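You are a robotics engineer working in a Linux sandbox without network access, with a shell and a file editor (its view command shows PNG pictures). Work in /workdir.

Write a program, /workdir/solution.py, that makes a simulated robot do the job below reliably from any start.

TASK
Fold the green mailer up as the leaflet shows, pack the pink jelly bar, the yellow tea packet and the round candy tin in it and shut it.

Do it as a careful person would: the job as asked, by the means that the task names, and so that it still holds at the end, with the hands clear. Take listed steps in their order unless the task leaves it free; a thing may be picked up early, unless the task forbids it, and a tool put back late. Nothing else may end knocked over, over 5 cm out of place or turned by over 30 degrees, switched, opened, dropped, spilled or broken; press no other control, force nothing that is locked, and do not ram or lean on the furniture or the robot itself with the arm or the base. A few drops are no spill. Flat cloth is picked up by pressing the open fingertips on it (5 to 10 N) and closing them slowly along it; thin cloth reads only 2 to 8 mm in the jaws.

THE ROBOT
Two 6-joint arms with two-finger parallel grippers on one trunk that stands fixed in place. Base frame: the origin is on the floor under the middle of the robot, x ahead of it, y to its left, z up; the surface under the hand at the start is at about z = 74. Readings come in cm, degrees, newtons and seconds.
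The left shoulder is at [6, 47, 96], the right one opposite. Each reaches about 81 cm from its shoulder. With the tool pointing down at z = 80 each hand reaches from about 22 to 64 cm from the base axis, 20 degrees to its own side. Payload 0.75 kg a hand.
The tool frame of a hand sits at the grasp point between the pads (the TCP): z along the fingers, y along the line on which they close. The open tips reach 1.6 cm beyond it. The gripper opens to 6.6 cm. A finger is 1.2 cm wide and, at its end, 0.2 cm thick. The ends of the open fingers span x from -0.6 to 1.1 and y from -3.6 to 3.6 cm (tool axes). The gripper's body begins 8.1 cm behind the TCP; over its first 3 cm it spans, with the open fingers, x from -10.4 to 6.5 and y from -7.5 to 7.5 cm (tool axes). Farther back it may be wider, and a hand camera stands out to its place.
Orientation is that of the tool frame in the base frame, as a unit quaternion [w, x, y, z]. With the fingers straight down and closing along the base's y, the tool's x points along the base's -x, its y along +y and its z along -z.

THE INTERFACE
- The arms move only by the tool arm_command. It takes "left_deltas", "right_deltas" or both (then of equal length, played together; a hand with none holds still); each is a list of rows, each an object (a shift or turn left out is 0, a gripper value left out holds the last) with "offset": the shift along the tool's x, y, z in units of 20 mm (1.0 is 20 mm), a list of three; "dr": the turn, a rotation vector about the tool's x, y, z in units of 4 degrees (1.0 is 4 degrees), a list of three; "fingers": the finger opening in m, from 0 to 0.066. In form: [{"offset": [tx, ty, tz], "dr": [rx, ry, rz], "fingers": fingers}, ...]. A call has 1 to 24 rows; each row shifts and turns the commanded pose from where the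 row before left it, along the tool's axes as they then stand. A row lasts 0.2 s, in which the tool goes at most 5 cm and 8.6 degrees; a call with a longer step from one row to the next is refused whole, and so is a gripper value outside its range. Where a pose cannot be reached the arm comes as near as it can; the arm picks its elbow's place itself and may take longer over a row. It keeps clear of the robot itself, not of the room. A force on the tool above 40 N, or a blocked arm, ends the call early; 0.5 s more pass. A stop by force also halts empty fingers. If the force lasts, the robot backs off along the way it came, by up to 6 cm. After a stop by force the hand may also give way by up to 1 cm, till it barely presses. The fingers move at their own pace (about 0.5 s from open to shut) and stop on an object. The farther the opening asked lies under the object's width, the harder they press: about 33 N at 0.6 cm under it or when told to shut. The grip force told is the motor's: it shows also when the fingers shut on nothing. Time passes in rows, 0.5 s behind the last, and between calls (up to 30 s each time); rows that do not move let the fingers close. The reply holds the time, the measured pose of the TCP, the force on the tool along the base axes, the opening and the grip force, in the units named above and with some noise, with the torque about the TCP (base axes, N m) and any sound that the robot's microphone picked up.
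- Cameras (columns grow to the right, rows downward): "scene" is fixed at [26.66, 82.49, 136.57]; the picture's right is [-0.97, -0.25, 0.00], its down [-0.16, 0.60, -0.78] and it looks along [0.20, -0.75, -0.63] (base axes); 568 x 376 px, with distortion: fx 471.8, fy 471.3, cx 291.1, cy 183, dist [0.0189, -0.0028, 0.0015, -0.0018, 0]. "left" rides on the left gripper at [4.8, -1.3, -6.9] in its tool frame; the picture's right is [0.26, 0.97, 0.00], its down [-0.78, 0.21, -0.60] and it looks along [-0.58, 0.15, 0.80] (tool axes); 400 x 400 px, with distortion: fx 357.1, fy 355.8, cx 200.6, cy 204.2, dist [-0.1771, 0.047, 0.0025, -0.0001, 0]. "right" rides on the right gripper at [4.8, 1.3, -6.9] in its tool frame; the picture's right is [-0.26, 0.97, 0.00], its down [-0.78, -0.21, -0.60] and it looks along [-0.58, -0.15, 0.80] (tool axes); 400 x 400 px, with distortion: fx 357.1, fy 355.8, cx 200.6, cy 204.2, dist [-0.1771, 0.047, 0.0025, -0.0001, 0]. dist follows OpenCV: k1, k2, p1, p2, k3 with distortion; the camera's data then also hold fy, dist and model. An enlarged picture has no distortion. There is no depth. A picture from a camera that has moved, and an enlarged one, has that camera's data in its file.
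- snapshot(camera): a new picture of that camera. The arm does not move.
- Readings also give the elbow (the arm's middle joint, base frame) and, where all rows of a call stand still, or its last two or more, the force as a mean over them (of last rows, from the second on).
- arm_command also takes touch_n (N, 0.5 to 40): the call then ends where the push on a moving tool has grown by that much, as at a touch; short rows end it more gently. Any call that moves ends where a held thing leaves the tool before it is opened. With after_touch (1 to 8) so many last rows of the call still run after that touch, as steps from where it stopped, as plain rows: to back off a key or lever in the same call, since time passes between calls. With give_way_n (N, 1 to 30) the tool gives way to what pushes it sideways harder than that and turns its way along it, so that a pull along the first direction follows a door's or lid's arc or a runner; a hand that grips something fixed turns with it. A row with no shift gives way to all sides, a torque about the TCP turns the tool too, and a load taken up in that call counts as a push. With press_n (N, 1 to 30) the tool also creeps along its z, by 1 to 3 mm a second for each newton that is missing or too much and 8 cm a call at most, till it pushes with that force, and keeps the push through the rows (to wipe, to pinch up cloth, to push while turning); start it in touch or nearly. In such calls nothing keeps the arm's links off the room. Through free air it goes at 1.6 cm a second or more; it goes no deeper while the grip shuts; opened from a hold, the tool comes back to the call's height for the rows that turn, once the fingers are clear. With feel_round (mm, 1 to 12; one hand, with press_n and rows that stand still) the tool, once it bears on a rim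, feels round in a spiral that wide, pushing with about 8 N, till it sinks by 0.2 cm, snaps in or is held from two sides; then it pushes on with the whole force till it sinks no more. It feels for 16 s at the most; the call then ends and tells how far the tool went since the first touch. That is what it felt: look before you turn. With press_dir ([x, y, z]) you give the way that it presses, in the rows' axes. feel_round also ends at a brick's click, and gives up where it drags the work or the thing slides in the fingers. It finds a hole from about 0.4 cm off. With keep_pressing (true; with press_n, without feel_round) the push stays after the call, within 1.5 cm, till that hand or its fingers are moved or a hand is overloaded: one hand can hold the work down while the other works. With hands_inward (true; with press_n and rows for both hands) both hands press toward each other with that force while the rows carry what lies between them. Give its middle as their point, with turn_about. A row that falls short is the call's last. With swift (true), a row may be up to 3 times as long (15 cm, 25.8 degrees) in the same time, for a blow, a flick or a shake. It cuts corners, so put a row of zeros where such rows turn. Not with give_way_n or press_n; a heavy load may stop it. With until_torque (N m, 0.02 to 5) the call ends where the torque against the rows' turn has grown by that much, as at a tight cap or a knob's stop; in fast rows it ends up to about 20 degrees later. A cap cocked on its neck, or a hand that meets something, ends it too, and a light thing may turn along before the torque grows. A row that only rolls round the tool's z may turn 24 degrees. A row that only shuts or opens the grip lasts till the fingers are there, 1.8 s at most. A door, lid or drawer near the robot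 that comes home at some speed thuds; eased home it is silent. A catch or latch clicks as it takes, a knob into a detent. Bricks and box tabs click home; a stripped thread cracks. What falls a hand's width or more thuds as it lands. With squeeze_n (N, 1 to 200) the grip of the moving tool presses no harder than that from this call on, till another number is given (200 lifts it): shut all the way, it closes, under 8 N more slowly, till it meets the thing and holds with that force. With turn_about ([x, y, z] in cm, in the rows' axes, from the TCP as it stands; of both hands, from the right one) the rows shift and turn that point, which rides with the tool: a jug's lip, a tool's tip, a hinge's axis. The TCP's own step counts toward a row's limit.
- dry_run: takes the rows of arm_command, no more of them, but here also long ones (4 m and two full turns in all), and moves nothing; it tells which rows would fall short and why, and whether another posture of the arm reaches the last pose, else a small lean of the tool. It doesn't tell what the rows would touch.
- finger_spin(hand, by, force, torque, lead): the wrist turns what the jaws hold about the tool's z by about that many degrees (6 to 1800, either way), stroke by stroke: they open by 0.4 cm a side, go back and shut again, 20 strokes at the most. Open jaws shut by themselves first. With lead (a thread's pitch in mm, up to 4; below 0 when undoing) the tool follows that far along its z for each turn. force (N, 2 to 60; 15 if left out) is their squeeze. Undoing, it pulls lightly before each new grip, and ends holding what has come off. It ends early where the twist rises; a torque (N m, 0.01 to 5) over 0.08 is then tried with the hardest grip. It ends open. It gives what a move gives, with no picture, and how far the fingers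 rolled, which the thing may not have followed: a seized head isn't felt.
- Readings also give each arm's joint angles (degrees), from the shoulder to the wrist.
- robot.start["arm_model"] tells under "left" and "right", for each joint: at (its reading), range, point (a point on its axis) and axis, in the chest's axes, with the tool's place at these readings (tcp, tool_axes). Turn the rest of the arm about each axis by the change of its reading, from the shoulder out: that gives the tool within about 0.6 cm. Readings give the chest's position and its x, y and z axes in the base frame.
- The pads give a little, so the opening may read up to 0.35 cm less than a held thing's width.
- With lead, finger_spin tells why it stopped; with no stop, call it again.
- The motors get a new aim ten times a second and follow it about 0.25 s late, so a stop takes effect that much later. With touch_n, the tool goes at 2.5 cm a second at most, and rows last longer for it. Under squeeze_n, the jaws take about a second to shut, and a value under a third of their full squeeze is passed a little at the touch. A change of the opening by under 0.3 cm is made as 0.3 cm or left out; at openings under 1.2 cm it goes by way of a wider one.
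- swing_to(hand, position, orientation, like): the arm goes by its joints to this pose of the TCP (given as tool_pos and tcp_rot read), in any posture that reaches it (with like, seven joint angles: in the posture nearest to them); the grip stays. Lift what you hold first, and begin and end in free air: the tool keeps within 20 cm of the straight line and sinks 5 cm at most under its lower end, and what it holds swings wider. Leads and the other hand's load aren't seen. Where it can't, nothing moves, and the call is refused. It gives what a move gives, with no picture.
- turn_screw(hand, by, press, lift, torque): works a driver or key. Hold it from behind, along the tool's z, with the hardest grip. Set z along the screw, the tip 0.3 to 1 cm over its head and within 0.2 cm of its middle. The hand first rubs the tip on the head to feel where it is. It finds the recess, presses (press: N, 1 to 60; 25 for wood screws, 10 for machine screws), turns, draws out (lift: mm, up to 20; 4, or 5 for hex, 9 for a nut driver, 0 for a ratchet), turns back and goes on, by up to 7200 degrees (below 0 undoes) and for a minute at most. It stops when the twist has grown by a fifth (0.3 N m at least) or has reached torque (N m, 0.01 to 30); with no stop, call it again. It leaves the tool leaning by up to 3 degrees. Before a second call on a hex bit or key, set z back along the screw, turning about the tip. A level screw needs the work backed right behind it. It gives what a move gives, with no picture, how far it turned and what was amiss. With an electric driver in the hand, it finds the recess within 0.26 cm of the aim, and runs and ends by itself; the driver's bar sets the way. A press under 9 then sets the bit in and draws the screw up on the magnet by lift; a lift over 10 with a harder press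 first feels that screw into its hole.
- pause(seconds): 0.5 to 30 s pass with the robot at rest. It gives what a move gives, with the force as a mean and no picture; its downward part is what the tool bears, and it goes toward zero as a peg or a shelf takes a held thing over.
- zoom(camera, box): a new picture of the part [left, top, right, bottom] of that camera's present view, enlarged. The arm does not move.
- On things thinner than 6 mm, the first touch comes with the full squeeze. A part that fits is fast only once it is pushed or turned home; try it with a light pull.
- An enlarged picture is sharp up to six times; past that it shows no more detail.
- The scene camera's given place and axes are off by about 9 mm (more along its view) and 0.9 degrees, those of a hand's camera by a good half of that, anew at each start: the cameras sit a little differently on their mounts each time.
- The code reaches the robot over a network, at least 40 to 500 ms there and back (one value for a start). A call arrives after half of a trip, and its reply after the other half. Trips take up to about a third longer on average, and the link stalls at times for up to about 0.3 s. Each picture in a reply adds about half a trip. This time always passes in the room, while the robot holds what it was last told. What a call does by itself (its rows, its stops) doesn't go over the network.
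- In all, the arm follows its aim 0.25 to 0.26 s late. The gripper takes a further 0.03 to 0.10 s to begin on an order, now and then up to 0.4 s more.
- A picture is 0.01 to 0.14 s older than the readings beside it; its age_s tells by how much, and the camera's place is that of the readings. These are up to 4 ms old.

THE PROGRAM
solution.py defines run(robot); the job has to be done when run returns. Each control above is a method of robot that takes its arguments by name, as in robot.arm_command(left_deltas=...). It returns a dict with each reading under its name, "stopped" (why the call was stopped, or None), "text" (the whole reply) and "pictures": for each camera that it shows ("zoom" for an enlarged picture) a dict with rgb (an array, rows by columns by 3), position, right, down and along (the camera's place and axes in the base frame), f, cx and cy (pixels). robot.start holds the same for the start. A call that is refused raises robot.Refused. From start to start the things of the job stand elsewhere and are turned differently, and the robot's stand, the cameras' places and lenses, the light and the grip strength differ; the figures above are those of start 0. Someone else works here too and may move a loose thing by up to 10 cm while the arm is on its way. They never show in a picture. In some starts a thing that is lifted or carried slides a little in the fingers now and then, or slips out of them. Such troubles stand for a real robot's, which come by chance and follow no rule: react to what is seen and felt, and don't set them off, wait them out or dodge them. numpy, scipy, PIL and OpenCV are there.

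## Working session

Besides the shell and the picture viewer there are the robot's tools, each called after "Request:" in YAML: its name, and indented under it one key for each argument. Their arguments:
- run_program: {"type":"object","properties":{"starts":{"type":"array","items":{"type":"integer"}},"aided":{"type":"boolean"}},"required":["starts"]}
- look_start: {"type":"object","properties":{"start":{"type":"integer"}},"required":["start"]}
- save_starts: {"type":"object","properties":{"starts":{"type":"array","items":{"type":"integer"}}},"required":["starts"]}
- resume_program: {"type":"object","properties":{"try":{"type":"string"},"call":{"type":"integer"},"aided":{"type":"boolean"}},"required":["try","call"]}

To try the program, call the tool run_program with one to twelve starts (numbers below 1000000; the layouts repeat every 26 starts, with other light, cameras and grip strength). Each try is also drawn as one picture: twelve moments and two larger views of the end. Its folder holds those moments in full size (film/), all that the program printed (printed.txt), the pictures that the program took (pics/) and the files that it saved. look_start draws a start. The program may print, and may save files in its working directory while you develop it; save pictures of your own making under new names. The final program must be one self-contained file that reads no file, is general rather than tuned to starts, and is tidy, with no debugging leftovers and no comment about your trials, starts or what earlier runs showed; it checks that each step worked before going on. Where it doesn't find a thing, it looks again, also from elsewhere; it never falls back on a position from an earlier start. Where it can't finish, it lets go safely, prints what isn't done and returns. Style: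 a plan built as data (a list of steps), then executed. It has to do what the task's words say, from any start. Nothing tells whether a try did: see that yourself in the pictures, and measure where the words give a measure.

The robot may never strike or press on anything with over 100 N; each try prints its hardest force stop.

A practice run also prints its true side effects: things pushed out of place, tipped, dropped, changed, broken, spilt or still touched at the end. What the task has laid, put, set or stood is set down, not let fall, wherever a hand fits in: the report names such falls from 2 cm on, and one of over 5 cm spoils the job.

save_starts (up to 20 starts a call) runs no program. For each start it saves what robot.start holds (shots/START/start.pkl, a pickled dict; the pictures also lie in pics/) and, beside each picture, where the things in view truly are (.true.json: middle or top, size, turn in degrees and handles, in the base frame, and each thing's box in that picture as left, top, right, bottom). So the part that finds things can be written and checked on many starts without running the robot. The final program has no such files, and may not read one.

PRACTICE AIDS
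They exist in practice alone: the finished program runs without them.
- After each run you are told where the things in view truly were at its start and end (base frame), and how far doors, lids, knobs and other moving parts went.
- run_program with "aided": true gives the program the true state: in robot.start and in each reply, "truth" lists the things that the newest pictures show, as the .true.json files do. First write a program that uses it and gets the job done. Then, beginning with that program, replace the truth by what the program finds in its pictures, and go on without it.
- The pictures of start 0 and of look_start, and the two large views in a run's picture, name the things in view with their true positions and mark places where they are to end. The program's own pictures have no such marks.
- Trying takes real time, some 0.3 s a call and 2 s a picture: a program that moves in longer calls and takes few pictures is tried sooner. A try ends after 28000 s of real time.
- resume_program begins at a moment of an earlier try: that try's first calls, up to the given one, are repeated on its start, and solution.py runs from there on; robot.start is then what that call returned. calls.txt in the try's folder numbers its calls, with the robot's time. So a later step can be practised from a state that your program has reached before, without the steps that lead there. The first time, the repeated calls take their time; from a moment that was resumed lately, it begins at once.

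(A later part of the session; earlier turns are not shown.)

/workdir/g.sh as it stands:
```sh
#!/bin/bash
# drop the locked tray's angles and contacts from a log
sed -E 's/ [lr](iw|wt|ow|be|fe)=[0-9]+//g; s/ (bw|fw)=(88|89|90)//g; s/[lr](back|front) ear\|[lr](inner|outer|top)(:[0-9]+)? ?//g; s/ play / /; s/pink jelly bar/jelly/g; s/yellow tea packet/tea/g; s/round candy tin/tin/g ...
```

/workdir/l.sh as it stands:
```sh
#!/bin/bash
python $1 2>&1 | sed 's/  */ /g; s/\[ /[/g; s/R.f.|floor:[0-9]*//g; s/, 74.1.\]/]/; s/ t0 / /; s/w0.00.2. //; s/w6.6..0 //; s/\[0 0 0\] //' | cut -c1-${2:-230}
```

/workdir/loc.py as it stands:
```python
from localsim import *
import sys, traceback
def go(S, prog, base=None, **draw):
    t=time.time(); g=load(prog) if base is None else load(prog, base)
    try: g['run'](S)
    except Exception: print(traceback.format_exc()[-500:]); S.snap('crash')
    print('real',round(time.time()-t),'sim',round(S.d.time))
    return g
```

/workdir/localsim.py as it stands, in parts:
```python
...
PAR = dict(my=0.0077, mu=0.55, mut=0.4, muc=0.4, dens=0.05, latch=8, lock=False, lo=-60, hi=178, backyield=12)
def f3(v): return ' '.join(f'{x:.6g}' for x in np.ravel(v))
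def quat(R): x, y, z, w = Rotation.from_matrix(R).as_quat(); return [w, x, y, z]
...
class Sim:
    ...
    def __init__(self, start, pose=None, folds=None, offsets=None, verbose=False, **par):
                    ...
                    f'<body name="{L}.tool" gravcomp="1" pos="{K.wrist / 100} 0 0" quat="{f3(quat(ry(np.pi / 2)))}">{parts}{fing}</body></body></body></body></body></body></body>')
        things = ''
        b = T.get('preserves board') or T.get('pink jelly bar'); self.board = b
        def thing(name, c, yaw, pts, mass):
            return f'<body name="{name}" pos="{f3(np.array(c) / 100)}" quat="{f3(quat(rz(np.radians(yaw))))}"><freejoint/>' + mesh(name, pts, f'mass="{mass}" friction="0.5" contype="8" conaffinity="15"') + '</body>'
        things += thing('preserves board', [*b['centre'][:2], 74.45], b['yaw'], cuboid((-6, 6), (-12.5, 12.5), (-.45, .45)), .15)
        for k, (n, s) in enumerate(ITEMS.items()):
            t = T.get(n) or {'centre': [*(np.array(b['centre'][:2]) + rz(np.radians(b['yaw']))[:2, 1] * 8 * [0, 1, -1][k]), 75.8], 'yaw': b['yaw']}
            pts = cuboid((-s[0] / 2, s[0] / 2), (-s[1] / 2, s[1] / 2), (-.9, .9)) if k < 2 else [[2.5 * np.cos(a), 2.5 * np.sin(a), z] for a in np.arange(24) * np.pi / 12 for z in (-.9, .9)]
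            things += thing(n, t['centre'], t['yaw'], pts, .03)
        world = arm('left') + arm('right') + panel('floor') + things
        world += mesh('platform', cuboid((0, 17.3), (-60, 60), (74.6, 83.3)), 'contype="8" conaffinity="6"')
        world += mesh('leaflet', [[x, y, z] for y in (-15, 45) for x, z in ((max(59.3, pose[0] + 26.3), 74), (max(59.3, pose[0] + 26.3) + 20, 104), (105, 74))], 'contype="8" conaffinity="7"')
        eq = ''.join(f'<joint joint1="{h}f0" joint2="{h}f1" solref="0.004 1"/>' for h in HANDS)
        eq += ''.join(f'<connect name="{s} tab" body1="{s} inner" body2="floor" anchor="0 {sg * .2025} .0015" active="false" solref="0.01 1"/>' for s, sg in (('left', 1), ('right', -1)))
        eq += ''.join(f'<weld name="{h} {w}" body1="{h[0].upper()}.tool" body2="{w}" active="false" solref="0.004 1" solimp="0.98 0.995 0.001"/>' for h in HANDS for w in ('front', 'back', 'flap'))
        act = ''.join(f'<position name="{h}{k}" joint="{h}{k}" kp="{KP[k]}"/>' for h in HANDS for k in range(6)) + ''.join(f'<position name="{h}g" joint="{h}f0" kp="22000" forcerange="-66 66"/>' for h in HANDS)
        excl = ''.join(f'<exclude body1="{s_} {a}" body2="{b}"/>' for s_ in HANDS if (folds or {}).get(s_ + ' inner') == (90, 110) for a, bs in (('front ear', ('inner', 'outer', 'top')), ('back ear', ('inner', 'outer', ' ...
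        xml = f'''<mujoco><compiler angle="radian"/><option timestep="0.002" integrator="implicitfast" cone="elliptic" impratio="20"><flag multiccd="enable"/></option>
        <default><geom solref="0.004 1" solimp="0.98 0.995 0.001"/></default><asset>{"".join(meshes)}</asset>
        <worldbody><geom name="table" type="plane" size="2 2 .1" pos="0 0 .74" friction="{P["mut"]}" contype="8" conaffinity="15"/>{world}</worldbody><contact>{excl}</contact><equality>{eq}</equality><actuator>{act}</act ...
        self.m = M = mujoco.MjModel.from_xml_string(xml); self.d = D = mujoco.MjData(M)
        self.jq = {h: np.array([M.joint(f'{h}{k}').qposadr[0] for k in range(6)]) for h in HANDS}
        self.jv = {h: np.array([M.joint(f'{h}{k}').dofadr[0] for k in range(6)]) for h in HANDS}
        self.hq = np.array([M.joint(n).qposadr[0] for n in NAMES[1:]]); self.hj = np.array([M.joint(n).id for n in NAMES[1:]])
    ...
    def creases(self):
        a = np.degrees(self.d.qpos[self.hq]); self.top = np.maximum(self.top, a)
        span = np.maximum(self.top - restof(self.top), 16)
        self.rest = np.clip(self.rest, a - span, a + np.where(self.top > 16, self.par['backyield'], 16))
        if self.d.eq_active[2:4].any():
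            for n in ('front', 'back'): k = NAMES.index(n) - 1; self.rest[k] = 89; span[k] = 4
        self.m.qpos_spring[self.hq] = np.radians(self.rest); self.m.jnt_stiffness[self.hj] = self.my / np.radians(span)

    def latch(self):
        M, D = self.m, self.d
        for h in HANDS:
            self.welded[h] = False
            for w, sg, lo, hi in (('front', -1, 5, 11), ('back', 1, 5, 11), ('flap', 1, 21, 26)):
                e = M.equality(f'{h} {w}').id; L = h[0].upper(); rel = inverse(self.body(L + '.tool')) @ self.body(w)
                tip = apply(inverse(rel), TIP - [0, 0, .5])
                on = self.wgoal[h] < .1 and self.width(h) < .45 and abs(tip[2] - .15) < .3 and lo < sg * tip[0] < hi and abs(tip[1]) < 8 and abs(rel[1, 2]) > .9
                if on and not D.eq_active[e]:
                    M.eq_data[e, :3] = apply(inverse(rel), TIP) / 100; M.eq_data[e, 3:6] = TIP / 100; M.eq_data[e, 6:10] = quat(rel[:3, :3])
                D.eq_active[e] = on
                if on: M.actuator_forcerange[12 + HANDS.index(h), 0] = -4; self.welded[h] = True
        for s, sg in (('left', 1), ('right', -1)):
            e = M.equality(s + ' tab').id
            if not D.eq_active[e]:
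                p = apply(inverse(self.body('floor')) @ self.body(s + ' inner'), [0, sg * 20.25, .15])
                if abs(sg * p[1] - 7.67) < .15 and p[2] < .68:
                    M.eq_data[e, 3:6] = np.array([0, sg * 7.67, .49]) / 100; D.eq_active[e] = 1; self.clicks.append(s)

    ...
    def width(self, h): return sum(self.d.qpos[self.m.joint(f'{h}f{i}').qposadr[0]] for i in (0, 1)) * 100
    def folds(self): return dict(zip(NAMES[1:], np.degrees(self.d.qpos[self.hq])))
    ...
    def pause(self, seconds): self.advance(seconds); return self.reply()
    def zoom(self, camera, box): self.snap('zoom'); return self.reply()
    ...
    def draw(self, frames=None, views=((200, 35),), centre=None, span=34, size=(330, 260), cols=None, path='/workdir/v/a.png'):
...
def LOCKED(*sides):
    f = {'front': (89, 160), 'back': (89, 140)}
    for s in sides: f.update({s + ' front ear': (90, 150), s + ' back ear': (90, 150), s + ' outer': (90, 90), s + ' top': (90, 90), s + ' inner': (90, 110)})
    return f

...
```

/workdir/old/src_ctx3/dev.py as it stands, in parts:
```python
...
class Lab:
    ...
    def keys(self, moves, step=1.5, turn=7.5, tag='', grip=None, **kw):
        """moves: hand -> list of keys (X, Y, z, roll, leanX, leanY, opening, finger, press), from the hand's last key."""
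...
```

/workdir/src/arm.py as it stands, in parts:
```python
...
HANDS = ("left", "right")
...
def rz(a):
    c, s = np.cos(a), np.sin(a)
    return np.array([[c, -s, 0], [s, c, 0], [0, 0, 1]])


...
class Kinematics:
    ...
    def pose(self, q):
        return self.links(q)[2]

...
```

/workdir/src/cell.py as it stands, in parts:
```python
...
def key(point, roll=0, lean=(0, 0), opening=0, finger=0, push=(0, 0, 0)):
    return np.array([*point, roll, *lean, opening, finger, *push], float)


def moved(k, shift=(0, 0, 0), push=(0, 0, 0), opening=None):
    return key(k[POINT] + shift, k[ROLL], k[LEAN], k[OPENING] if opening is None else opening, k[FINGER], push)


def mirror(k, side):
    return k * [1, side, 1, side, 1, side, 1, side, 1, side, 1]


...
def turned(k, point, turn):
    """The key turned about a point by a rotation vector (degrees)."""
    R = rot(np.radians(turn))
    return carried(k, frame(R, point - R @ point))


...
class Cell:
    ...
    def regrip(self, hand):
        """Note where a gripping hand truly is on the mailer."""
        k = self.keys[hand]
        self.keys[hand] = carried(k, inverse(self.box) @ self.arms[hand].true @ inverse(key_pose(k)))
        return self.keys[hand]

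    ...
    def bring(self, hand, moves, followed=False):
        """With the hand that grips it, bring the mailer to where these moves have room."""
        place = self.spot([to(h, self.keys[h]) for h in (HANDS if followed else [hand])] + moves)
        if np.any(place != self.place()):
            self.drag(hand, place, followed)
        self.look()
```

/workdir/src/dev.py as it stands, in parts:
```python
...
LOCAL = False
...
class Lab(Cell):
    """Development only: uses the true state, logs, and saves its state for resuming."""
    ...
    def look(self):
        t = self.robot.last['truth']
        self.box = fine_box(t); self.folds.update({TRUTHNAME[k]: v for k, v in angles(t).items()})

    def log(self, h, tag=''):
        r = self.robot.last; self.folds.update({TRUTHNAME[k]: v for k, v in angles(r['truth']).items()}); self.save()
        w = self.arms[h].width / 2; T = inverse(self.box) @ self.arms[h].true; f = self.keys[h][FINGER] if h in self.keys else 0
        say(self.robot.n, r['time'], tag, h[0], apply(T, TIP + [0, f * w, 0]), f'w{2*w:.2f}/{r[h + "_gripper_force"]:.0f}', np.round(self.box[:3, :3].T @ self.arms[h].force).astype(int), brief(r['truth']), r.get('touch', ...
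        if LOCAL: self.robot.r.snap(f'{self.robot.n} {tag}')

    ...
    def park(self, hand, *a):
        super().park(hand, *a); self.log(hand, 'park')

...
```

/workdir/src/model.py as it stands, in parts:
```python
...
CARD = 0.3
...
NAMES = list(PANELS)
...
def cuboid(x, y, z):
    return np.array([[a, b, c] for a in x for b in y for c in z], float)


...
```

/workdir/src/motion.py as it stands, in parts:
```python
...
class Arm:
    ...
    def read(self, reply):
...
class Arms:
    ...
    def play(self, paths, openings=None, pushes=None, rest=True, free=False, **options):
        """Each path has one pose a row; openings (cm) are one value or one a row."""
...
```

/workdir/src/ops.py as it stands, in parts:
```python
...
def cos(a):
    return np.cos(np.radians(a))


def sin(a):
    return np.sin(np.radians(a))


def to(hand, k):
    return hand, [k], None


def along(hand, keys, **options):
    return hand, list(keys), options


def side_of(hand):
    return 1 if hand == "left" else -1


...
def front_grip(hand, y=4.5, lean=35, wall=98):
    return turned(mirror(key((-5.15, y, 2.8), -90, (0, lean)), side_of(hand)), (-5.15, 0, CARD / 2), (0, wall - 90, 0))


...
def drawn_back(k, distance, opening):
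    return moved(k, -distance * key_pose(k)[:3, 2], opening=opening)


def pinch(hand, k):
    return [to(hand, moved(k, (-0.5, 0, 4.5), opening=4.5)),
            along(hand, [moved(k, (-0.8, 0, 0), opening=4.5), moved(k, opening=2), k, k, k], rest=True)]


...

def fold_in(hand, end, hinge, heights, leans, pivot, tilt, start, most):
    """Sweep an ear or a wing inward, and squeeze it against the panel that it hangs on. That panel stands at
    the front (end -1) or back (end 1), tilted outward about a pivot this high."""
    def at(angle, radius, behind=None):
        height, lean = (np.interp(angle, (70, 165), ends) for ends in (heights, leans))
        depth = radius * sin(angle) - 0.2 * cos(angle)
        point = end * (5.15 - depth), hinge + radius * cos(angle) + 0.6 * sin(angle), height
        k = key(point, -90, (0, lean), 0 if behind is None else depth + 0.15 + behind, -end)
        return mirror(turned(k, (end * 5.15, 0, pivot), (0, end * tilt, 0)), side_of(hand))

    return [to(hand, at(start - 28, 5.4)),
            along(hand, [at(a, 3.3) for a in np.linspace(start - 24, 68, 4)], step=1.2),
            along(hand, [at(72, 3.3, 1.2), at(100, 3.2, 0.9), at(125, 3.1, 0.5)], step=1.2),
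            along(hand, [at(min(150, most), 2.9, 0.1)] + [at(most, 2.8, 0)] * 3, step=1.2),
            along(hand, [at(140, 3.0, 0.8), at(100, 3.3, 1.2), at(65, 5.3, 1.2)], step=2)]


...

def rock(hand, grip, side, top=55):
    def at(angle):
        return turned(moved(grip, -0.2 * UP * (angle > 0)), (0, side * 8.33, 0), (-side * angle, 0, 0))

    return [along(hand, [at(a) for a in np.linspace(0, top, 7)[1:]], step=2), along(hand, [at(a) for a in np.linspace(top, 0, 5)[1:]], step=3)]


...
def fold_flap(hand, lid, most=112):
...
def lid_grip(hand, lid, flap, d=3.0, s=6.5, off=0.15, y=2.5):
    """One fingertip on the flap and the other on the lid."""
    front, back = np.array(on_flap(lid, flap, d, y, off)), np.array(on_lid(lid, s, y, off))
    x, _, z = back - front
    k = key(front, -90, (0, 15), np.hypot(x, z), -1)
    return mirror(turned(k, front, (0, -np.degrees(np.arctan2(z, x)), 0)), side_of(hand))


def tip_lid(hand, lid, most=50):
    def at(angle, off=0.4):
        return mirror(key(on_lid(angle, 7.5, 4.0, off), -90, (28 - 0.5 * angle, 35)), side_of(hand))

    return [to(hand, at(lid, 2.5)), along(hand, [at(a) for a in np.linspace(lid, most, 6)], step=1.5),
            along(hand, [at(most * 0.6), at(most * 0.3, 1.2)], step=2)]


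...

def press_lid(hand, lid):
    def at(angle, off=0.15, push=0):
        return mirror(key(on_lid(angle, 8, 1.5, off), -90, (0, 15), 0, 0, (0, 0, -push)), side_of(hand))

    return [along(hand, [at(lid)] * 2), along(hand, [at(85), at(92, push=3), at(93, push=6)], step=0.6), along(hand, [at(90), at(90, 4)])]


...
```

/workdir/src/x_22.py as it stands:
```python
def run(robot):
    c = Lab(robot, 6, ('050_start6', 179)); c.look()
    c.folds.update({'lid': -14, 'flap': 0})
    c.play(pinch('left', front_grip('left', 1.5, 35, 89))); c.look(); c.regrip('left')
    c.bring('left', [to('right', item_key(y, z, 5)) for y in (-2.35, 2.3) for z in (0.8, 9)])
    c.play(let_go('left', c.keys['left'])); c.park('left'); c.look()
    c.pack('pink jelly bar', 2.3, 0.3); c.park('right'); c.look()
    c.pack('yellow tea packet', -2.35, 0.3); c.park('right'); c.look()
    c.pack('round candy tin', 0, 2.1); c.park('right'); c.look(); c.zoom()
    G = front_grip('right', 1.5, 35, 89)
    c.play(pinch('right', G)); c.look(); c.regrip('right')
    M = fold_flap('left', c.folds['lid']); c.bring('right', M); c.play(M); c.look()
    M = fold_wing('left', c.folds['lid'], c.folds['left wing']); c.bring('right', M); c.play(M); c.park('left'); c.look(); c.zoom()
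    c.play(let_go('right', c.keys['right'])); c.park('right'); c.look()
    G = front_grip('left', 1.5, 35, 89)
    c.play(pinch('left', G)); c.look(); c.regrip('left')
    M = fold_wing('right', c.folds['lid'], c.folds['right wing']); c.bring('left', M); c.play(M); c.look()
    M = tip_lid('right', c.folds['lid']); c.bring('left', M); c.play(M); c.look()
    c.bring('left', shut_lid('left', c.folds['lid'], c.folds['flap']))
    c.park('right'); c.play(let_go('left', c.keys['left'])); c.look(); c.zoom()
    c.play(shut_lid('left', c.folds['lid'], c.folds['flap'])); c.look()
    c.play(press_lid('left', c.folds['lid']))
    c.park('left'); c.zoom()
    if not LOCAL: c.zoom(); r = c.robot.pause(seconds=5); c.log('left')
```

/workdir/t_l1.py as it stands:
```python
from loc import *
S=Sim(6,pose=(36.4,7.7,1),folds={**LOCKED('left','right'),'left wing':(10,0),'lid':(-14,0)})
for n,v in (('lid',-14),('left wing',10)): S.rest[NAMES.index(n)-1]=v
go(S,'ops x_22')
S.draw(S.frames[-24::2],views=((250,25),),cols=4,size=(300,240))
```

```bash
cd /workdir && python - <<'EOF'
s=open('/workdir/src/ops.py').read()
old=s[s.index("def fold_in"):s.index("def rock")]
new='''def fold_in(hand, end, hinge, heights, leans, pivot, tilt, start, most, wide=3.3, give=0.0):
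    """Sweep an ear or a wing inward, and squeeze it against the panel that it hangs on. That panel stands at
    the front (end -1) or back (end 1), tilted outward about a pivot this high, and gives way by so many cm."""
    def at(angle, radius, behind=None):
        height, lean = (np.interp(angle, (70, 165), ends) for ends in (heights, leans))
        depth = radius * sin(angle) - 0.2 * cos(angle) + give * np.interp(angle, (-10, 30, 55, 100), (0, 1, 0.75, 0))
        point = end * (5.15 - depth), hinge + radius * cos(angle) + 0.6 * sin(angle), height
        k = key(point, -90, (0, lean), 0 if behind is None else depth + 0.15 + behind, -end)
        return mirror(turned(k, (end * 5.15, 0, pivot), (0, end * tilt, 0)), side_of(hand))

    return [to(hand, at(start - 28, 5.4)),
            along(hand, [at(a, np.interp(a, (30, 100), (wide, 3.2))) for a in np.linspace(start - 24, 68, 5)], step=1.2),
            along(hand, [at(72, (wide + 3.3) / 2, 1.2), at(100, 3.2, 0.9), at(125, 3.1, 0.5)], step=1.2),
            along(hand, [at(min(150, most), 2.9, 0.1)] + [at(most, 2.8, 0)] * 3, step=1.2),
            along(hand, [at(140, 3.0, 0.8), at(100, 3.3, 1.2), at(65 - 10 * give, 5.3, 1.2)], step=2)]


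def fold_ear(hand, end, wall, start=0, most=169):
    return fold_in(hand, end, 8.0, (1.8, 2.8), (42, 57), CARD / 2, 90 - wall, start, most)


def fold_wing(hand, lid, start=0, most=160):
    return fold_in(hand, 1, 7.2, (10.6, 11.3), (62, 70), 5.95, -lid, start, most, 4.0, 1.4)


'''
s=s.replace(old,new)
open('/workdir/src/ops.py','w').write(s)
s=open('/workdir/src/x_22.py').read()
s=s.replace("    c.play(pinch('left', front_grip('left', 1.5, 35, 89))); c.look(); c.regrip('left')\n","    if not LOCAL: packing(c)\n    closing(c)\ndef packing(c):\n    c.play(pinch('left', front_grip('left', 1.5, 35, 89))); c.look(); c.regrip('left')\n")
s=s.replace("    G = front_grip('right', 1.5, 35, 89)\n","def closing(c):\n    G = front_grip('right', 1.5, 35, 89)\n")
open('/workdir/src/x_22.py','w').write(s)
s=open('/workdir/localsim.py').read()
s=s.replace("""        return ' '.join""","""        return ' '.join""")
s=s.replace("""            pts = cuboid((-s[0] / 2""","""            if P.get('packed'): t = {'centre': [*(np.array(pose[:2]) + rz(np.radians(pose[2]))[:2, :2] @ [1, [2.3, -2.3, 0][k]]), [75.21, 75.21, 77.03][k]], 'yaw': pose[2]}
            pts = cuboid((-s[0] / 2""")
s=s.replace("""                M.eq_data[e, 3:6] = np.array([0, sg * 7.67, .49]) / 100;""","""                M.eq_data[e, 3:6] = (p if D.time == 0 else np.array([0, sg * 7.67, .49])) / 100;""")
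open('/workdir/localsim.py','w').write(s)
EOF
grep -n "eq_data\[e, 3:6\]" localsim.py | cut -c1-160; sed -i 's/S=Sim(6,pose=(36.4,7.7,1),/S=Sim(6,packed=1,pose=(36.4,3.7,1),/' t_l1.py; ./l.sh t_l1.py 500 | ./g.sh | cut -c1-200
```

```text
120:                    M.eq_data[e, :3] = apply(inverse(rel), TIP) / 100; M.eq_data[e, 3:6] = TIP / 100; M.eq_data[e, 6:10] = quat(rel[:3, :3])
128:                    M.eq_data[e, 3:6] = (p if D.time == 0 else np.array([0, sg * 7.67, .49])) / 100; D.eq_active[e] = 1; self.clicks.append(s)
3 9.5 to r [-5.69 -1.5 7.3 ] w4.50/0 [36.84, 3.79] -91.3 llw=10 l=-14 
4 14.1 r [-5.17 -1.5 2.81] w0.40/2 [4 0 1] [36.65, 3.8] -92.2 llw=10 l=-14 R.f1|front:4 :1 
spot [36.65 3.8 -2.24] {}
6 21.0 to l [8.15 9.51 18.23] w5.00/0 [36.66, 3.81] -92.2 llw=10 l=-14 R.f1|front:4 
7 26.6 l [8.19 4.19 18.23] w0.39/2 [4 0 -1] [36.66, 3.81] -92.2 llw=10 l=-13 L.f1|flap:5 R.f1|front:4 
8 30.6 l [4.61 4.15 15.16] w0.41/2 [-2 0 4] [36.7, 3.79] -92.5 f=109 llw=-6 l=-10 L.f0|lwing:1 L.f1|flap:5 R.f1|front:4 
9 35.4 l [5.6 9.5 17.56] w3.00/0 [36.71, 3.8] -92.4 f=56 llw=6 l=-14 L.f0|flap:44 L.f0|lwing:1 L.f1|flap:40 R.f1|front:4 :1 :1 :1 
spot [36.71 3.8 -2.37] {}
10 40.9 to l [8.37 11.99 9.91] [36.71, 3.81] -92.4 f=56 llw=6 l=-14 R.f1|front:4 
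11 43.5 l [2.88 9.45 11.27] [2 2 0] [36.67, 3.82, 74.39] -92.2 t2 bw=95 f=56 fw=92 llw=31 l=-2 L.f0|lwing:4 L.f1|lwing R.f1|front:4 
12 45.9 l [4.27 6.2 11.47] w3.29/0 [2 2 0] [36.64, 3.83, 74.45] -92.0 t3 bw=95 f=56 fw=92 llw=18 L.f0|lwing:3 L.f1|lwing:5 R.f1|front:4 
13 47.7 l [5.63 4.99 11.35] w1.28/0 [1 1 0] [36.64, 3.84, 74.32] -92.0 t1 bw=93 f=56 fw=91 llw=20 l=-4 L.f1|lwing:5 L.f1|lid:1 R.f1|front:4 
14 49.9 l [1.66 11.03 11.75] w6.44/0 [1 0 0] [36.56, 3.93, 74.4] -91.3 t2 bw=94 f=56 fw=91 llw=31 l=-2 L.f1|lwing:3 L.f1|lid:3 R.f1|front:4 
15 55.2 park l [-14.79 44.32 20.23] [36.58, 3.89] -91.7 f=56 llw=13 l=-14 L.f1|lwing:1 R.f1|front:4 
17 57.6 r [-5.72 -1.78 7.32] w4.50/0 [36.63, 4.09] -90.3 f=56 llw=13 l=-14 2 6 :1 :1 
18 62.6 park r [-7.81 -34.14 24.23] [36.93, 4.12] -91.7 f=56 llw=13 l=-14 
19 68.0 to l [-5.7 1.5 7.3] w4.50/0 [37.26, 4.14] -93.2 f=56 llw=13 l=-14 
20 72.6 l [-5.17 1.5 2.8 ] w0.39/2 [4 0 0] [36.96, 4.19] -92.9 f=56 llw=13 l=-14 L.f0|front:4 
spot [36.96 4.19 -2.86] {}
21 78.1 to r [8.86 -11.7 9.82] [36.97, 4.19] -92.8 f=56 llw=13 l=-14 L.f0|front:4 
22 80.9 r [2.97 -9.44 11.27] [2 -2 0] [36.92, 4.18, 74.37] -93.0 t2 bw=94 f=56 fw=92 llw=14 l=-2 rlw=30 L.f0|front:4 R.f0|rwing:2 R.f1|rwing:4 
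23 83.3 r [4.35 -6.2 11.44] w3.29/0 [2 -2 0] [36.9, 4.17, 74.42] -93.1 t3 bw=95 f=56 fw=92 llw=14 rlw=18 L.f0|front:4 R.f0|lid:4 R.f0|rwing:6 R.f1|rwing:3 
24 85.1 r [5.69 -4.99 11.33] w1.28/0 [1 -1 0] [36.9, 4.17, 74.29] -93.2 t1 bw=93 f=56 fw=91 llw=14 l=-4 rlw=20 L.f0|front:4 R.f0|lid:4 R.f0|rwing:3 
25 87.3 r [1.69 -11.06 11.73] w6.44/0 [1 0 0] [36.77, 4.05, 74.38] -94.1 t2 bw=94 f=56 fw=91 llw=14 l=-2 rlw=31 L.f0|front:4 R.f0|lid:3 R.f0|rwing:3 floor|lback ear floor|rback ear 
spot [36. 3. -10.] {}
26 89.6 dragged l [-5.02 1.54 2.8 ] w0.40/2 [4 0 0] [36.28, 3.26] -99.0 bw=92 f=56 llw=14 l=-7 rlw=44 L.f0|front:4 R.f0|rwing:4 
27 92.8 to r [7.81 -3.97 13.38] [36.21, 3.18] -99.6 f=56 llw=13 l=-14 rlw=19 L.f0|front:4 R.f0|rwing:2 :1 
28 95.0 r [2.63 -4.2 12.73] w0.00/19 [9 -7 10] [35.95, 2.98] -101.8 bw=91 f=46 llw=14 l=22 rlw=19 L.body|flap:3 L.d405|flap:4 L.f0|front:4 L.rail|lid:14 R.f0|lid:15 R.f1|lid:6 :1 
29 96.6 r [4.42 -3.99 13.51] [35.89, 3.06] -100.6 f=56 llw=14 l=5 rlw=19 L.body|flap:3 L.d405|flap L.f0|front:4 L.rail|lid:12 R.f0|lid:13 R.f1|lid:2 :1 
spot [36. 13.5 10. ] {}
30 100.2 dragged l [-5.37 1.27 2.81] w0.40/2 [4 0 0] [35.87, 13.38] -80.4 f=56 llw=14 l=4 rlw=19 L.f0|front:4 R.f0|lid R.f1|lid :1 
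31 104.9 park r [-15.21 -41.43 24.23] [35.87, 13.39] -80.4 f=56 llw=14 l=4 rlw=19 L.f0|front:4 
32 107.3 l [-5.74 1.32 7.29] w4.50/0 [35.98, 13.55] -79.2 f=54 llw=14 l=3 rlw=19 9 4 L.rail|flap :1 
35 116.1 to l [3.23 2.57 18.05] w5.59/0 [36.6, 13.64] -81.8 f=56 llw=14 l=4 rlw=19 
36 119.7 l [-3.25 2.45 9.45] w3.54/0 [-1 0 1] [37.99, 13.53] -82.0 bw=91 f=71 llw=14 l=60 rlw=20 L.f0|lid:2 L.f1|flap:2 :1 :1 :1 
37 121.4 l [-4.1 2.49 7.55] w3.56/0 [0 1 1] [38.34, 13.55] -82.0 bw=93 f=56 llw=13 l=70 rlw=15 L.f0|lid:1 L.f1|flap:2 :1 :2 rtop|rwing 
38 123.2 l [-4.76 2.37 9.4 ] w2.99/0 [1 0 1] [37.73, 13.64] -78.3 bw=94 f=56 llw=14 l=68 rlw=16 L.f0|lid:3 :2 :1 rtop|rwing:1 :1 
39 124.6 l [-2.2 1.42 9.17] [0 0 1] [38.59, 13.53] -78.4 bw=92 f=56 llw=14 l=68 rlw=17 L.f0|lid:2 L.f1|flap:2 L.f1|lid:2 :2 :2 rtop|rwing :1 
40 126.8 l [-2.79 1.38 6.19] [-1 4 15] [38.7, 13.54] -78.3 bw=94 f=55 fw=93 llw=3 l=86 rlw=4 L.f0|lid:7 L.f1|lid:7 flap|front:4 :2 :2 front|lid:8 ltop|lwing rtop|rwing :1 
41 128.6 l [-2.8 1.38 10.04] [38.76, 13.55] -78.1 bw=92 f=56 llw=14 l=66 rlw=16 L.f0|lid:8 L.f1|lid:8 flap|front:3 :1 front|lid:9 ltop|lwing:1 rtop|rwing:2 
42 133.3 park l [-5.89 40.37 20.22] [39.19, 13.56] -79.1 f=56 llw=14 l=44 rlw=16 L.f0|flap L.f0|lid L.f1|flap:1 :1 
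real 32 sim 133
```

```bash
cd /workdir && cat > src/x_23.py <<'EOF'
def run(robot):
    c = Lab(robot, 6); c.look()
    G = front_grip('right', 1.5, 35, 89)
    c.play(pinch('right', G)); c.look(); c.regrip('right')
    M = fold_wing('left', c.folds['lid'], c.folds['left wing']); c.play(M[:1]); robot.frames.clear(); robot.film = [0, 0.4]; c.play(M[1:3])
EOF
cat > t_l2.py <<'EOF'
from loc import *
S=Sim(6,packed=1,pose=(36.4,3.7,1),folds={**LOCKED('left','right'),'left wing':(10,0),'lid':(-14,0),'flap':110})
for n,v in (('lid',-14),('left wing',10)): S.rest[NAMES.index(n)-1]=v
go(S,'ops x_23')
S.draw(S.frames[1:9:2],views=((180,88),(140,20)),cols=4,size=(300,240),centre=(4,8,10),span=24)
EOF
./l.sh t_l2.py 500 | ./g.sh | cut -c1-200
```

```text
3 9.5 to r [-5.69 -1.5 7.3 ] w4.50/0 [36.88, 3.77] -91.3 f=56 llw=10 l=-13 :1 
4 14.1 r [-5.17 -1.5 2.81] w0.39/2 [4 0 1] [36.67, 3.78] -92.3 f=56 llw=10 l=-13 R.f1|front:4 :1 
6 21.4 to l [8.01 12.16 10.05] [36.68, 3.79] -92.3 f=56 llw=10 l=-13 R.f1|front:4 
7 24.0 l [2.85 9.46 11.29] [2 2 0] [36.66, 3.79, 74.39] -92.3 t2 bw=94 f=56 fw=92 llw=31 l=-2 L.f0|lwing:3 L.f1|lwing R.f1|front:4 
8 26.4 l [4.24 6.21 11.46] w3.29/0 [2 2 0] [36.63, 3.8, 74.45] -92.1 t3 bw=95 f=56 fw=92 llw=18 L.f0|lwing:3 L.f1|lwing:5 R.f1|front:4 
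real 7 sim 26
```

View /workdir/v/a.png

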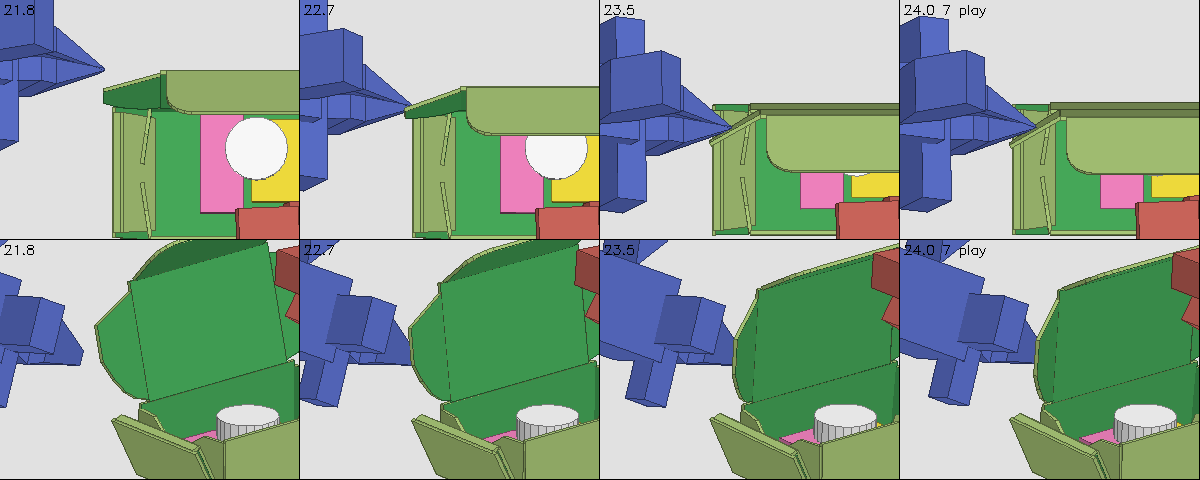

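```bash
cd /workdir && python - <<'EOF'
s=open('/workdir/localsim.py').read()
s=s.replace("if abs(sg * p[1] - 7.67) < .15 and p[2] < .68:","if abs(sg * p[1] - 7.67) < .15 and p[2] < .68 or D.time == 0 and p[2] < 1 and abs(p[1]) < 8.5:")
open('/workdir/localsim.py','w').write(s)
EOF
./l.sh t_l2.py 500 | cut -c1-300; grep -n "tab" localsim.py | cut -c1-200 | grep -v table
```

```text
3 9.5 to r [-5.69 -1.5 7.3 ] w4.50/0 [36.88, 3.77] -91.3 bw=89 f=56 fw=89 lbe=81 lfe=81 liw=85 llw=10 low=63 lwt=93 l=-13 rbe=81 rfe=81 riw=85 row=63 rwt=93 floor|pink jelly bar floor|yellow tea packet:1 round candy tin|yellow tea packet 
4 14.1 play r [-5.17 -1.5 2.81] w0.39/2 [4 0 1] [36.67, 3.78] -92.3 bw=89 f=56 fw=89 lbe=81 lfe=81 liw=85 llw=10 low=63 lwt=93 l=-13 rbe=81 rfe=81 riw=85 row=63 rwt=93 R.f1|front:4 floor|pink jelly bar floor|yellow tea packet:1 round candy tin|yellow tea packet 
6 21.4 to l [8.01 12.16 10.05] [36.68, 3.79] -92.3 bw=89 f=56 fw=89 lbe=81 lfe=81 liw=85 llw=10 low=63 lwt=93 l=-13 rbe=81 rfe=81 riw=85 row=63 rwt=93 R.f1|front:4 floor|yellow tea packet 
7 24.0 play l [2.85 9.46 11.29] [2 2 0] [36.66, 3.79, 74.39] -92.3 t2 bw=94 f=56 fw=92 lbe=81 lfe=81 liw=85 llw=31 low=63 lwt=93 l=-2 rbe=81 rfe=81 riw=85 row=63 rwt=93 L.f0|lwing:3 L.f1|lwing R.f1|front:4 floor|pink jelly bar floor|yellow tea packet 
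8 26.4 play l [4.24 6.21 11.46] w3.29/0 [2 2 0] [36.63, 3.8, 74.45] -92.1 t3 bw=95 f=56 fw=92 lbe=81 lfe=81 liw=85 llw=18 low=63 lwt=93 rbe=81 rfe=81 riw=85 row=63 rwt=93 L.f0|lwing:3 L.f1|lwing:5 R.f1|front:4 floor|pink jelly bar floor|yellow tea packet 
real 6 sim 26
78:        eq += ''.join(f'<connect name="{s} tab" body1="{s} inner" body2="floor" anchor="0 {sg * .2025} .0015" active="false" solref="0.01 1"/>' for s, sg in (('left', 1), ('right', -1)))
124:            e = M.equality(s + ' tab').id
```

```bash
cd /workdir && python - <<'EOF'
s=open('/workdir/localsim.py').read()
s=s.replace("""self.rest[k] = 89; span[k] = 4
""","""self.rest[k] = 89.5; span[k] = 4 if a[k] < 89.5 else 1
            for i, s in enumerate(HANDS):
                for n, v in (('outer', 90), ('front ear', 89.5), ('back ear', 89.5)):
                    if self.d.eq_active[2 + i]: k = NAMES.index(f'{s} {n}') - 1; self.rest[k] = v; span[k] = 1.5
""")
open('/workdir/localsim.py','w').write(s)
EOF
./l.sh t_l1.py 500 | ./g.sh | cut -c1-200 | sed 's/ :[0-9]//g'
```

```text
3 9.1 to r [-5.69 -1.5 7.3 ] w4.50/0 [36.99, 3.78] -91.5 llw=10 l=-13 
4 13.7 r [-5.17 -1.51 2.8 ] w0.41/2 [4 0 0] [36.8, 3.78] -92.5 llw=10 l=-13 R.f1|front:4 
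spot [36.8 3.78 -2.45] {}
6 20.6 to l [8.05 9.51 18.25] w5.00/0 [36.81, 3.78] -92.4 llw=10 l=-13 R.f1|front:4 
7 26.2 l [8.08 4.19 18.25] w0.37/2 [4 0 -1] [36.81, 3.79] -92.5 llw=10 l=-13 L.f1|flap:4 R.f1|front:4 
8 30.2 l [4.52 4.14 15.16] w0.38/2 [-2 0 4] [36.85, 3.76] -92.7 f=109 llw=-6 l=-10 L.f0|lwing:1 L.f1|flap:5 R.f1|front:4 
9 35.0 l [5.51 9.5 17.57] w3.00/0 [36.86, 3.77] -92.6 f=56 llw=6 l=-13 L.f0|flap:50 L.f0|lwing:1 L.f1|flap:41 R.f1|front:4 
spot [36.86 3.77 -2.6 ] {}
10 40.5 to l [8.33 11.99 9.94] [36.86, 3.78] -92.6 f=56 llw=6 l=-13 R.f1|front:4 
11 43.1 l [2.54 9.33 11.21] [1 2 0] [36.83, 3.79] -92.4 f=56 llw=64 l=-9 L.f0|lwing:2 L.f1|lwing:1 R.f1|front:4 
12 45.5 l [3.78 6.14 11.35] w3.31/0 [0 2 0] [36.92, 3.71] -93.1 f=56 llw=113 l=-15 L.f0|lwing:2 L.f0|lid L.f1|lwing:2 R.f1|front:4 
13 47.3 l [5.51 5.19 11.17] w1.34/2 [0 3 0] [37.03, 3.61] -93.8 f=56 llw=152 l=-13 L.f0|lid:4 L.f1|lwing:3 R.f1|front:4 
14 49.5 l [1.26 10.99 11.65] w6.45/0 [37.02, 3.67] -93.1 f=56 llw=83 l=-13 L.f0|lid:3 L.f1|lwing:3 R.f1|front:4 
15 55.0 park l [-15.12 44.28 20.23] [37.02, 3.68] -93.0 f=56 llw=83 l=-13 R.f1|front:4 
17 57.4 r [-5.72 -1.75 7.31] w4.50/0 [37.11, 3.92] -91.2 f=56 llw=83 l=-13 2 3 
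18 62.4 park r [-7.48 -34.12 24.23] [37.44, 3.93] -92.6 f=56 llw=83 l=-13 
19 67.6 to l [-5.72 1.52 7.29] w4.50/0 [37.78, 3.93] -94.1 f=56 llw=83 l=-13 
20 72.2 l [-5.17 1.5 2.81] w0.41/2 [4 0 0] [37.48, 3.97] -94.0 f=56 llw=82 l=-15 L.f0|front:4 L.rail|lwing 
spot [37.48 3.97 -3.97] {}
21 77.7 to r [8.92 -11.7 9.77] [37.48, 3.97] -94.0 f=56 llw=82 l=-15 L.f0|front:4 L.rail|lwing 
22 80.5 r [2.64 -9.24 11.41] [0 -2 0] [37.39, 3.91] -94.6 f=56 llw=82 l=-14 rlw=69 L.f0|front:4 L.rail|lwing:2 R.f0|rwing:1 R.f1|rwing:2 
23 82.9 r [3.85 -5.91 11.51] w3.30/0 [37.46, 3.97] -94.0 f=56 llw=82 l=-15 rlw=34 L.f0|front:4 L.rail|lwing:1 R.f0|rwing:2 R.f1|rwing:3 
24 84.7 r [5.49 -4.86 11.27] w1.31/1 [37.38, 3.94] -94.3 f=56 llw=83 l=-15 rlw=19 L.f0|front:4 L.rail|lwing:1 R.f0|rwing:1 R.f1|lid:2 
25 86.9 r [1.38 -11. 11.73] w6.45/0 [37.39, 3.94] -94.2 f=56 llw=83 l=-15 rlw=30 L.f0|front:4 L.rail|lwing R.f0|rwing R.f1|lid 
spot [35. 3. -15.] {}
26 89.4 dragged l [-4.86 1.47 2.81] w0.42/2 [4 0 0] [35.47, 3.12] -103.9 f=56 llw=83 l=-16 rlw=23 L.f0|front:4 L.rail|lwing R.f0|rwing 
27 92.8 to r [9.44 -4. 12.54] [35.41, 3.1] -104.1 f=56 llw=83 l=-14 rlw=30 L.f0|front:4 L.rail|lwing R.f0|rwing 
28 96.0 r [6.02 -4.59 13.76] w0.00/16 [20 -18 17] [34.12, 2.84] -110.3 bw=78 f=58 llw=75 l=14 rlw=30 L.f0|front:5 L.rail|lwing:33 R.f0|flap:5 R.f0|lid:32 
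29 97.6 r [5.47 -4.16 13.31] w0.00/19 [4 1 -1] [34.08, 2.67] -109.7 bw=84 f=56 llw=73 l=1 rlw=30 L.f0|front:5 L.rail|lwing:32 R.f0|flap:6 R.f0|lid:23 
spot [38. 1.5 45. ] {}
30 102.2 dragged l [-7.63 2.02 2.8 ] w0.43/2 [-5 -1 -4] [36.18, -0.21, 74.21] -51.6 f=45 llw=22 l=23 rlw=28 L.d405|flap:7 L.f0|front:4 L.rail|lwing:20 L.rail|lid:10 R.f0|flap:6 R.f0|lid:9 ltop|lwin
32 108.5 park r [-25.1 -18.12 24.23] [37.64, 1.24] -45.7 f=56 llw=33 l=5 rlw=30 L.d405|flap:1 L.f0|front:4 L.rail|lwing L.rail|lid:4 R.f0|flap:2 R.f0|lid:3 R.f1|flap ltop|lwing:3 rtop|rwing:3 
33 110.9 l [-5.75 1.33 7.3 ] w4.50/0 [36.86, 0.66] -47.2 f=54 llw=33 l=4 rlw=30 7 8 L.rail|flap 
Traceback (most recent call last):
 File "/workdir/loc.py", line 5, in go
 try: g['run'](S)
 ~~~~~~~~^^^
 File "prog", line 1270, in run
 File "prog", line 1290, in closing
 File "prog", line 626, in play
 File "prog", line 995, in travel
 File "prog", line 601, in travel
 File "prog", line 597, in reach
 File "prog", line 593, in route
Trouble: the left hand finds no free way

real 28 sim 111
```

```bash
cd /workdir && python - <<'EOF'
s=open('/workdir/localsim.py').read()
s=s.replace("""for w in ('front', 'back', 'flap'))
        act""","""for w in ('front', 'back', 'flap', 'floor'))
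        act""")
s=s.replace("(('front', -1, 5, 11), ('back', 1, 5, 11), ('flap', 1, 21, 26)):","(('front', -1, 5, 11), ('back', 1, 5, 11), ('flap', 1, 21, 26), ('floor', 0, 0, 0)):")
s=s.replace("""                if on and not D.eq_active[e]:
                    M.eq_data[e, :3]""","""                if w == 'floor': on = self.wgoal[h] < .1 and self.width(h) < 1.15 and abs(abs(tip[1]) - 8) < .3 and abs(tip[0]) < 4.5 and 1 < tip[2] < 5.5 and abs(rel[1, 1]) > .9 and D.eq_active[2 + int(tip[1] < 0)]
                if on and not D.eq_active[e]:
                    M.eq_data[e, :3]""")
open('/workdir/localsim.py','w').write(s)
s=open('/workdir/src/ops.py').read()
s=s.replace("most, 4.0, 1.4)","most, 3.8, 0.8)")
old=s[s.index("def tip_lid"):s.index("def press_lid")]
new='''def side_grip(hand):
    return mirror(key((-2.0, 8.0, 3.2), 180, (-35, 0)), side_of(hand))


def take_side(hand):
    k = side_grip(hand)
    return [to(hand, drawn_back(k, 5.5, 3.8)), along(hand, [moved(k, opening=3.8), moved(k, opening=2), k, k], rest=True)]


def leave_side(hand, k):
    return [along(hand, [k, moved(k, opening=3), drawn_back(k, 5.5, 3)])]


def tip_lid(hand, lid, flap):
    def at(*place, **options):
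        return lid_grip(hand, *place, **options)

    return [to(hand, at(lid, flap, 2.0, 7.2, 1.3)),
            along(hand, [at(lid, flap, 2.4, 7.0), at(lid + 15, flap + 5), at(20, 80), at(30, 92)], step=1.0)]


def shut_lid(hand):
    def at(*place, **options):
        return lid_grip(hand, *place, **options)

    return [along(hand, [at(42, 108), at(50, 120)], step=1.0),
            along(hand, [at(56, 122), at(62, 120, 2.6), at(68, 112, 2.2)], step=0.8),
            along(hand, [at(74, 100, 1.0), moved(at(74, 100, 0.2, 7.0), (-0.5, 0, 0.8))], step=0.8)]


'''
s=s.replace(old,new)
open('/workdir/src/ops.py','w').write(s)
s=open('/workdir/src/x_22.py').read()
s=s[:s.index('def closing')]+'''def closing(c):
    c.play(take_side('left')); c.look(); c.regrip('left')
    M = fold_flap('right', c.folds['lid']); c.bring('left', M); c.play(M); c.look()
    M = fold_wing('right', c.folds['lid'], c.folds['right wing']); c.bring('left', M); c.play(M); c.park('right'); c.look(); c.zoom()
    c.bring('left', take_side('right'))
    c.play(leave_side('left', c.keys['left'])); c.park('left'); c.look()
    c.play(take_side('right')); c.look(); c.regrip('right')
    M = fold_wing('left', c.folds['lid'], c.folds['left wing']); c.bring('right', M); c.play(M); c.park('left'); c.look()
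    M = tip_lid('left', c.folds['lid'], c.folds['flap']); c.bring('right', M + shut_lid('left') + press_lid('left', 74)); c.zoom(); c.play(M)
    c.play(leave_side('right', c.keys['right'])); c.park('right'); c.zoom()
    c.play(shut_lid('left')); c.look()
    c.play(press_lid('left', c.folds['lid']))
    c.park('left'); c.zoom()
    if not LOCAL: c.zoom(); r = c.robot.pause(seconds=5); c.log('left')
'''
open('/workdir/src/x_22.py','w').write(s)
EOF
./l.sh t_l1.py 500 | ./g.sh | cut -c1-200 | sed 's/ :[0-9]//g'
```

```text
Traceback (most recent call last):
 File "/workdir/loc.py", line 5, in go
 try: g['run'](S)
 ~~~~~~~~^^^
 File "prog", line 1282, in run
 File "prog", line 1291, in closing
 File "prog", line 626, in play
 File "prog", line 995, in travel
 File "prog", line 601, in travel
 File "prog", line 597, in reach
 File "prog", line 557, in route
Trouble: the left hand does not reach

real 1 sim 4
```

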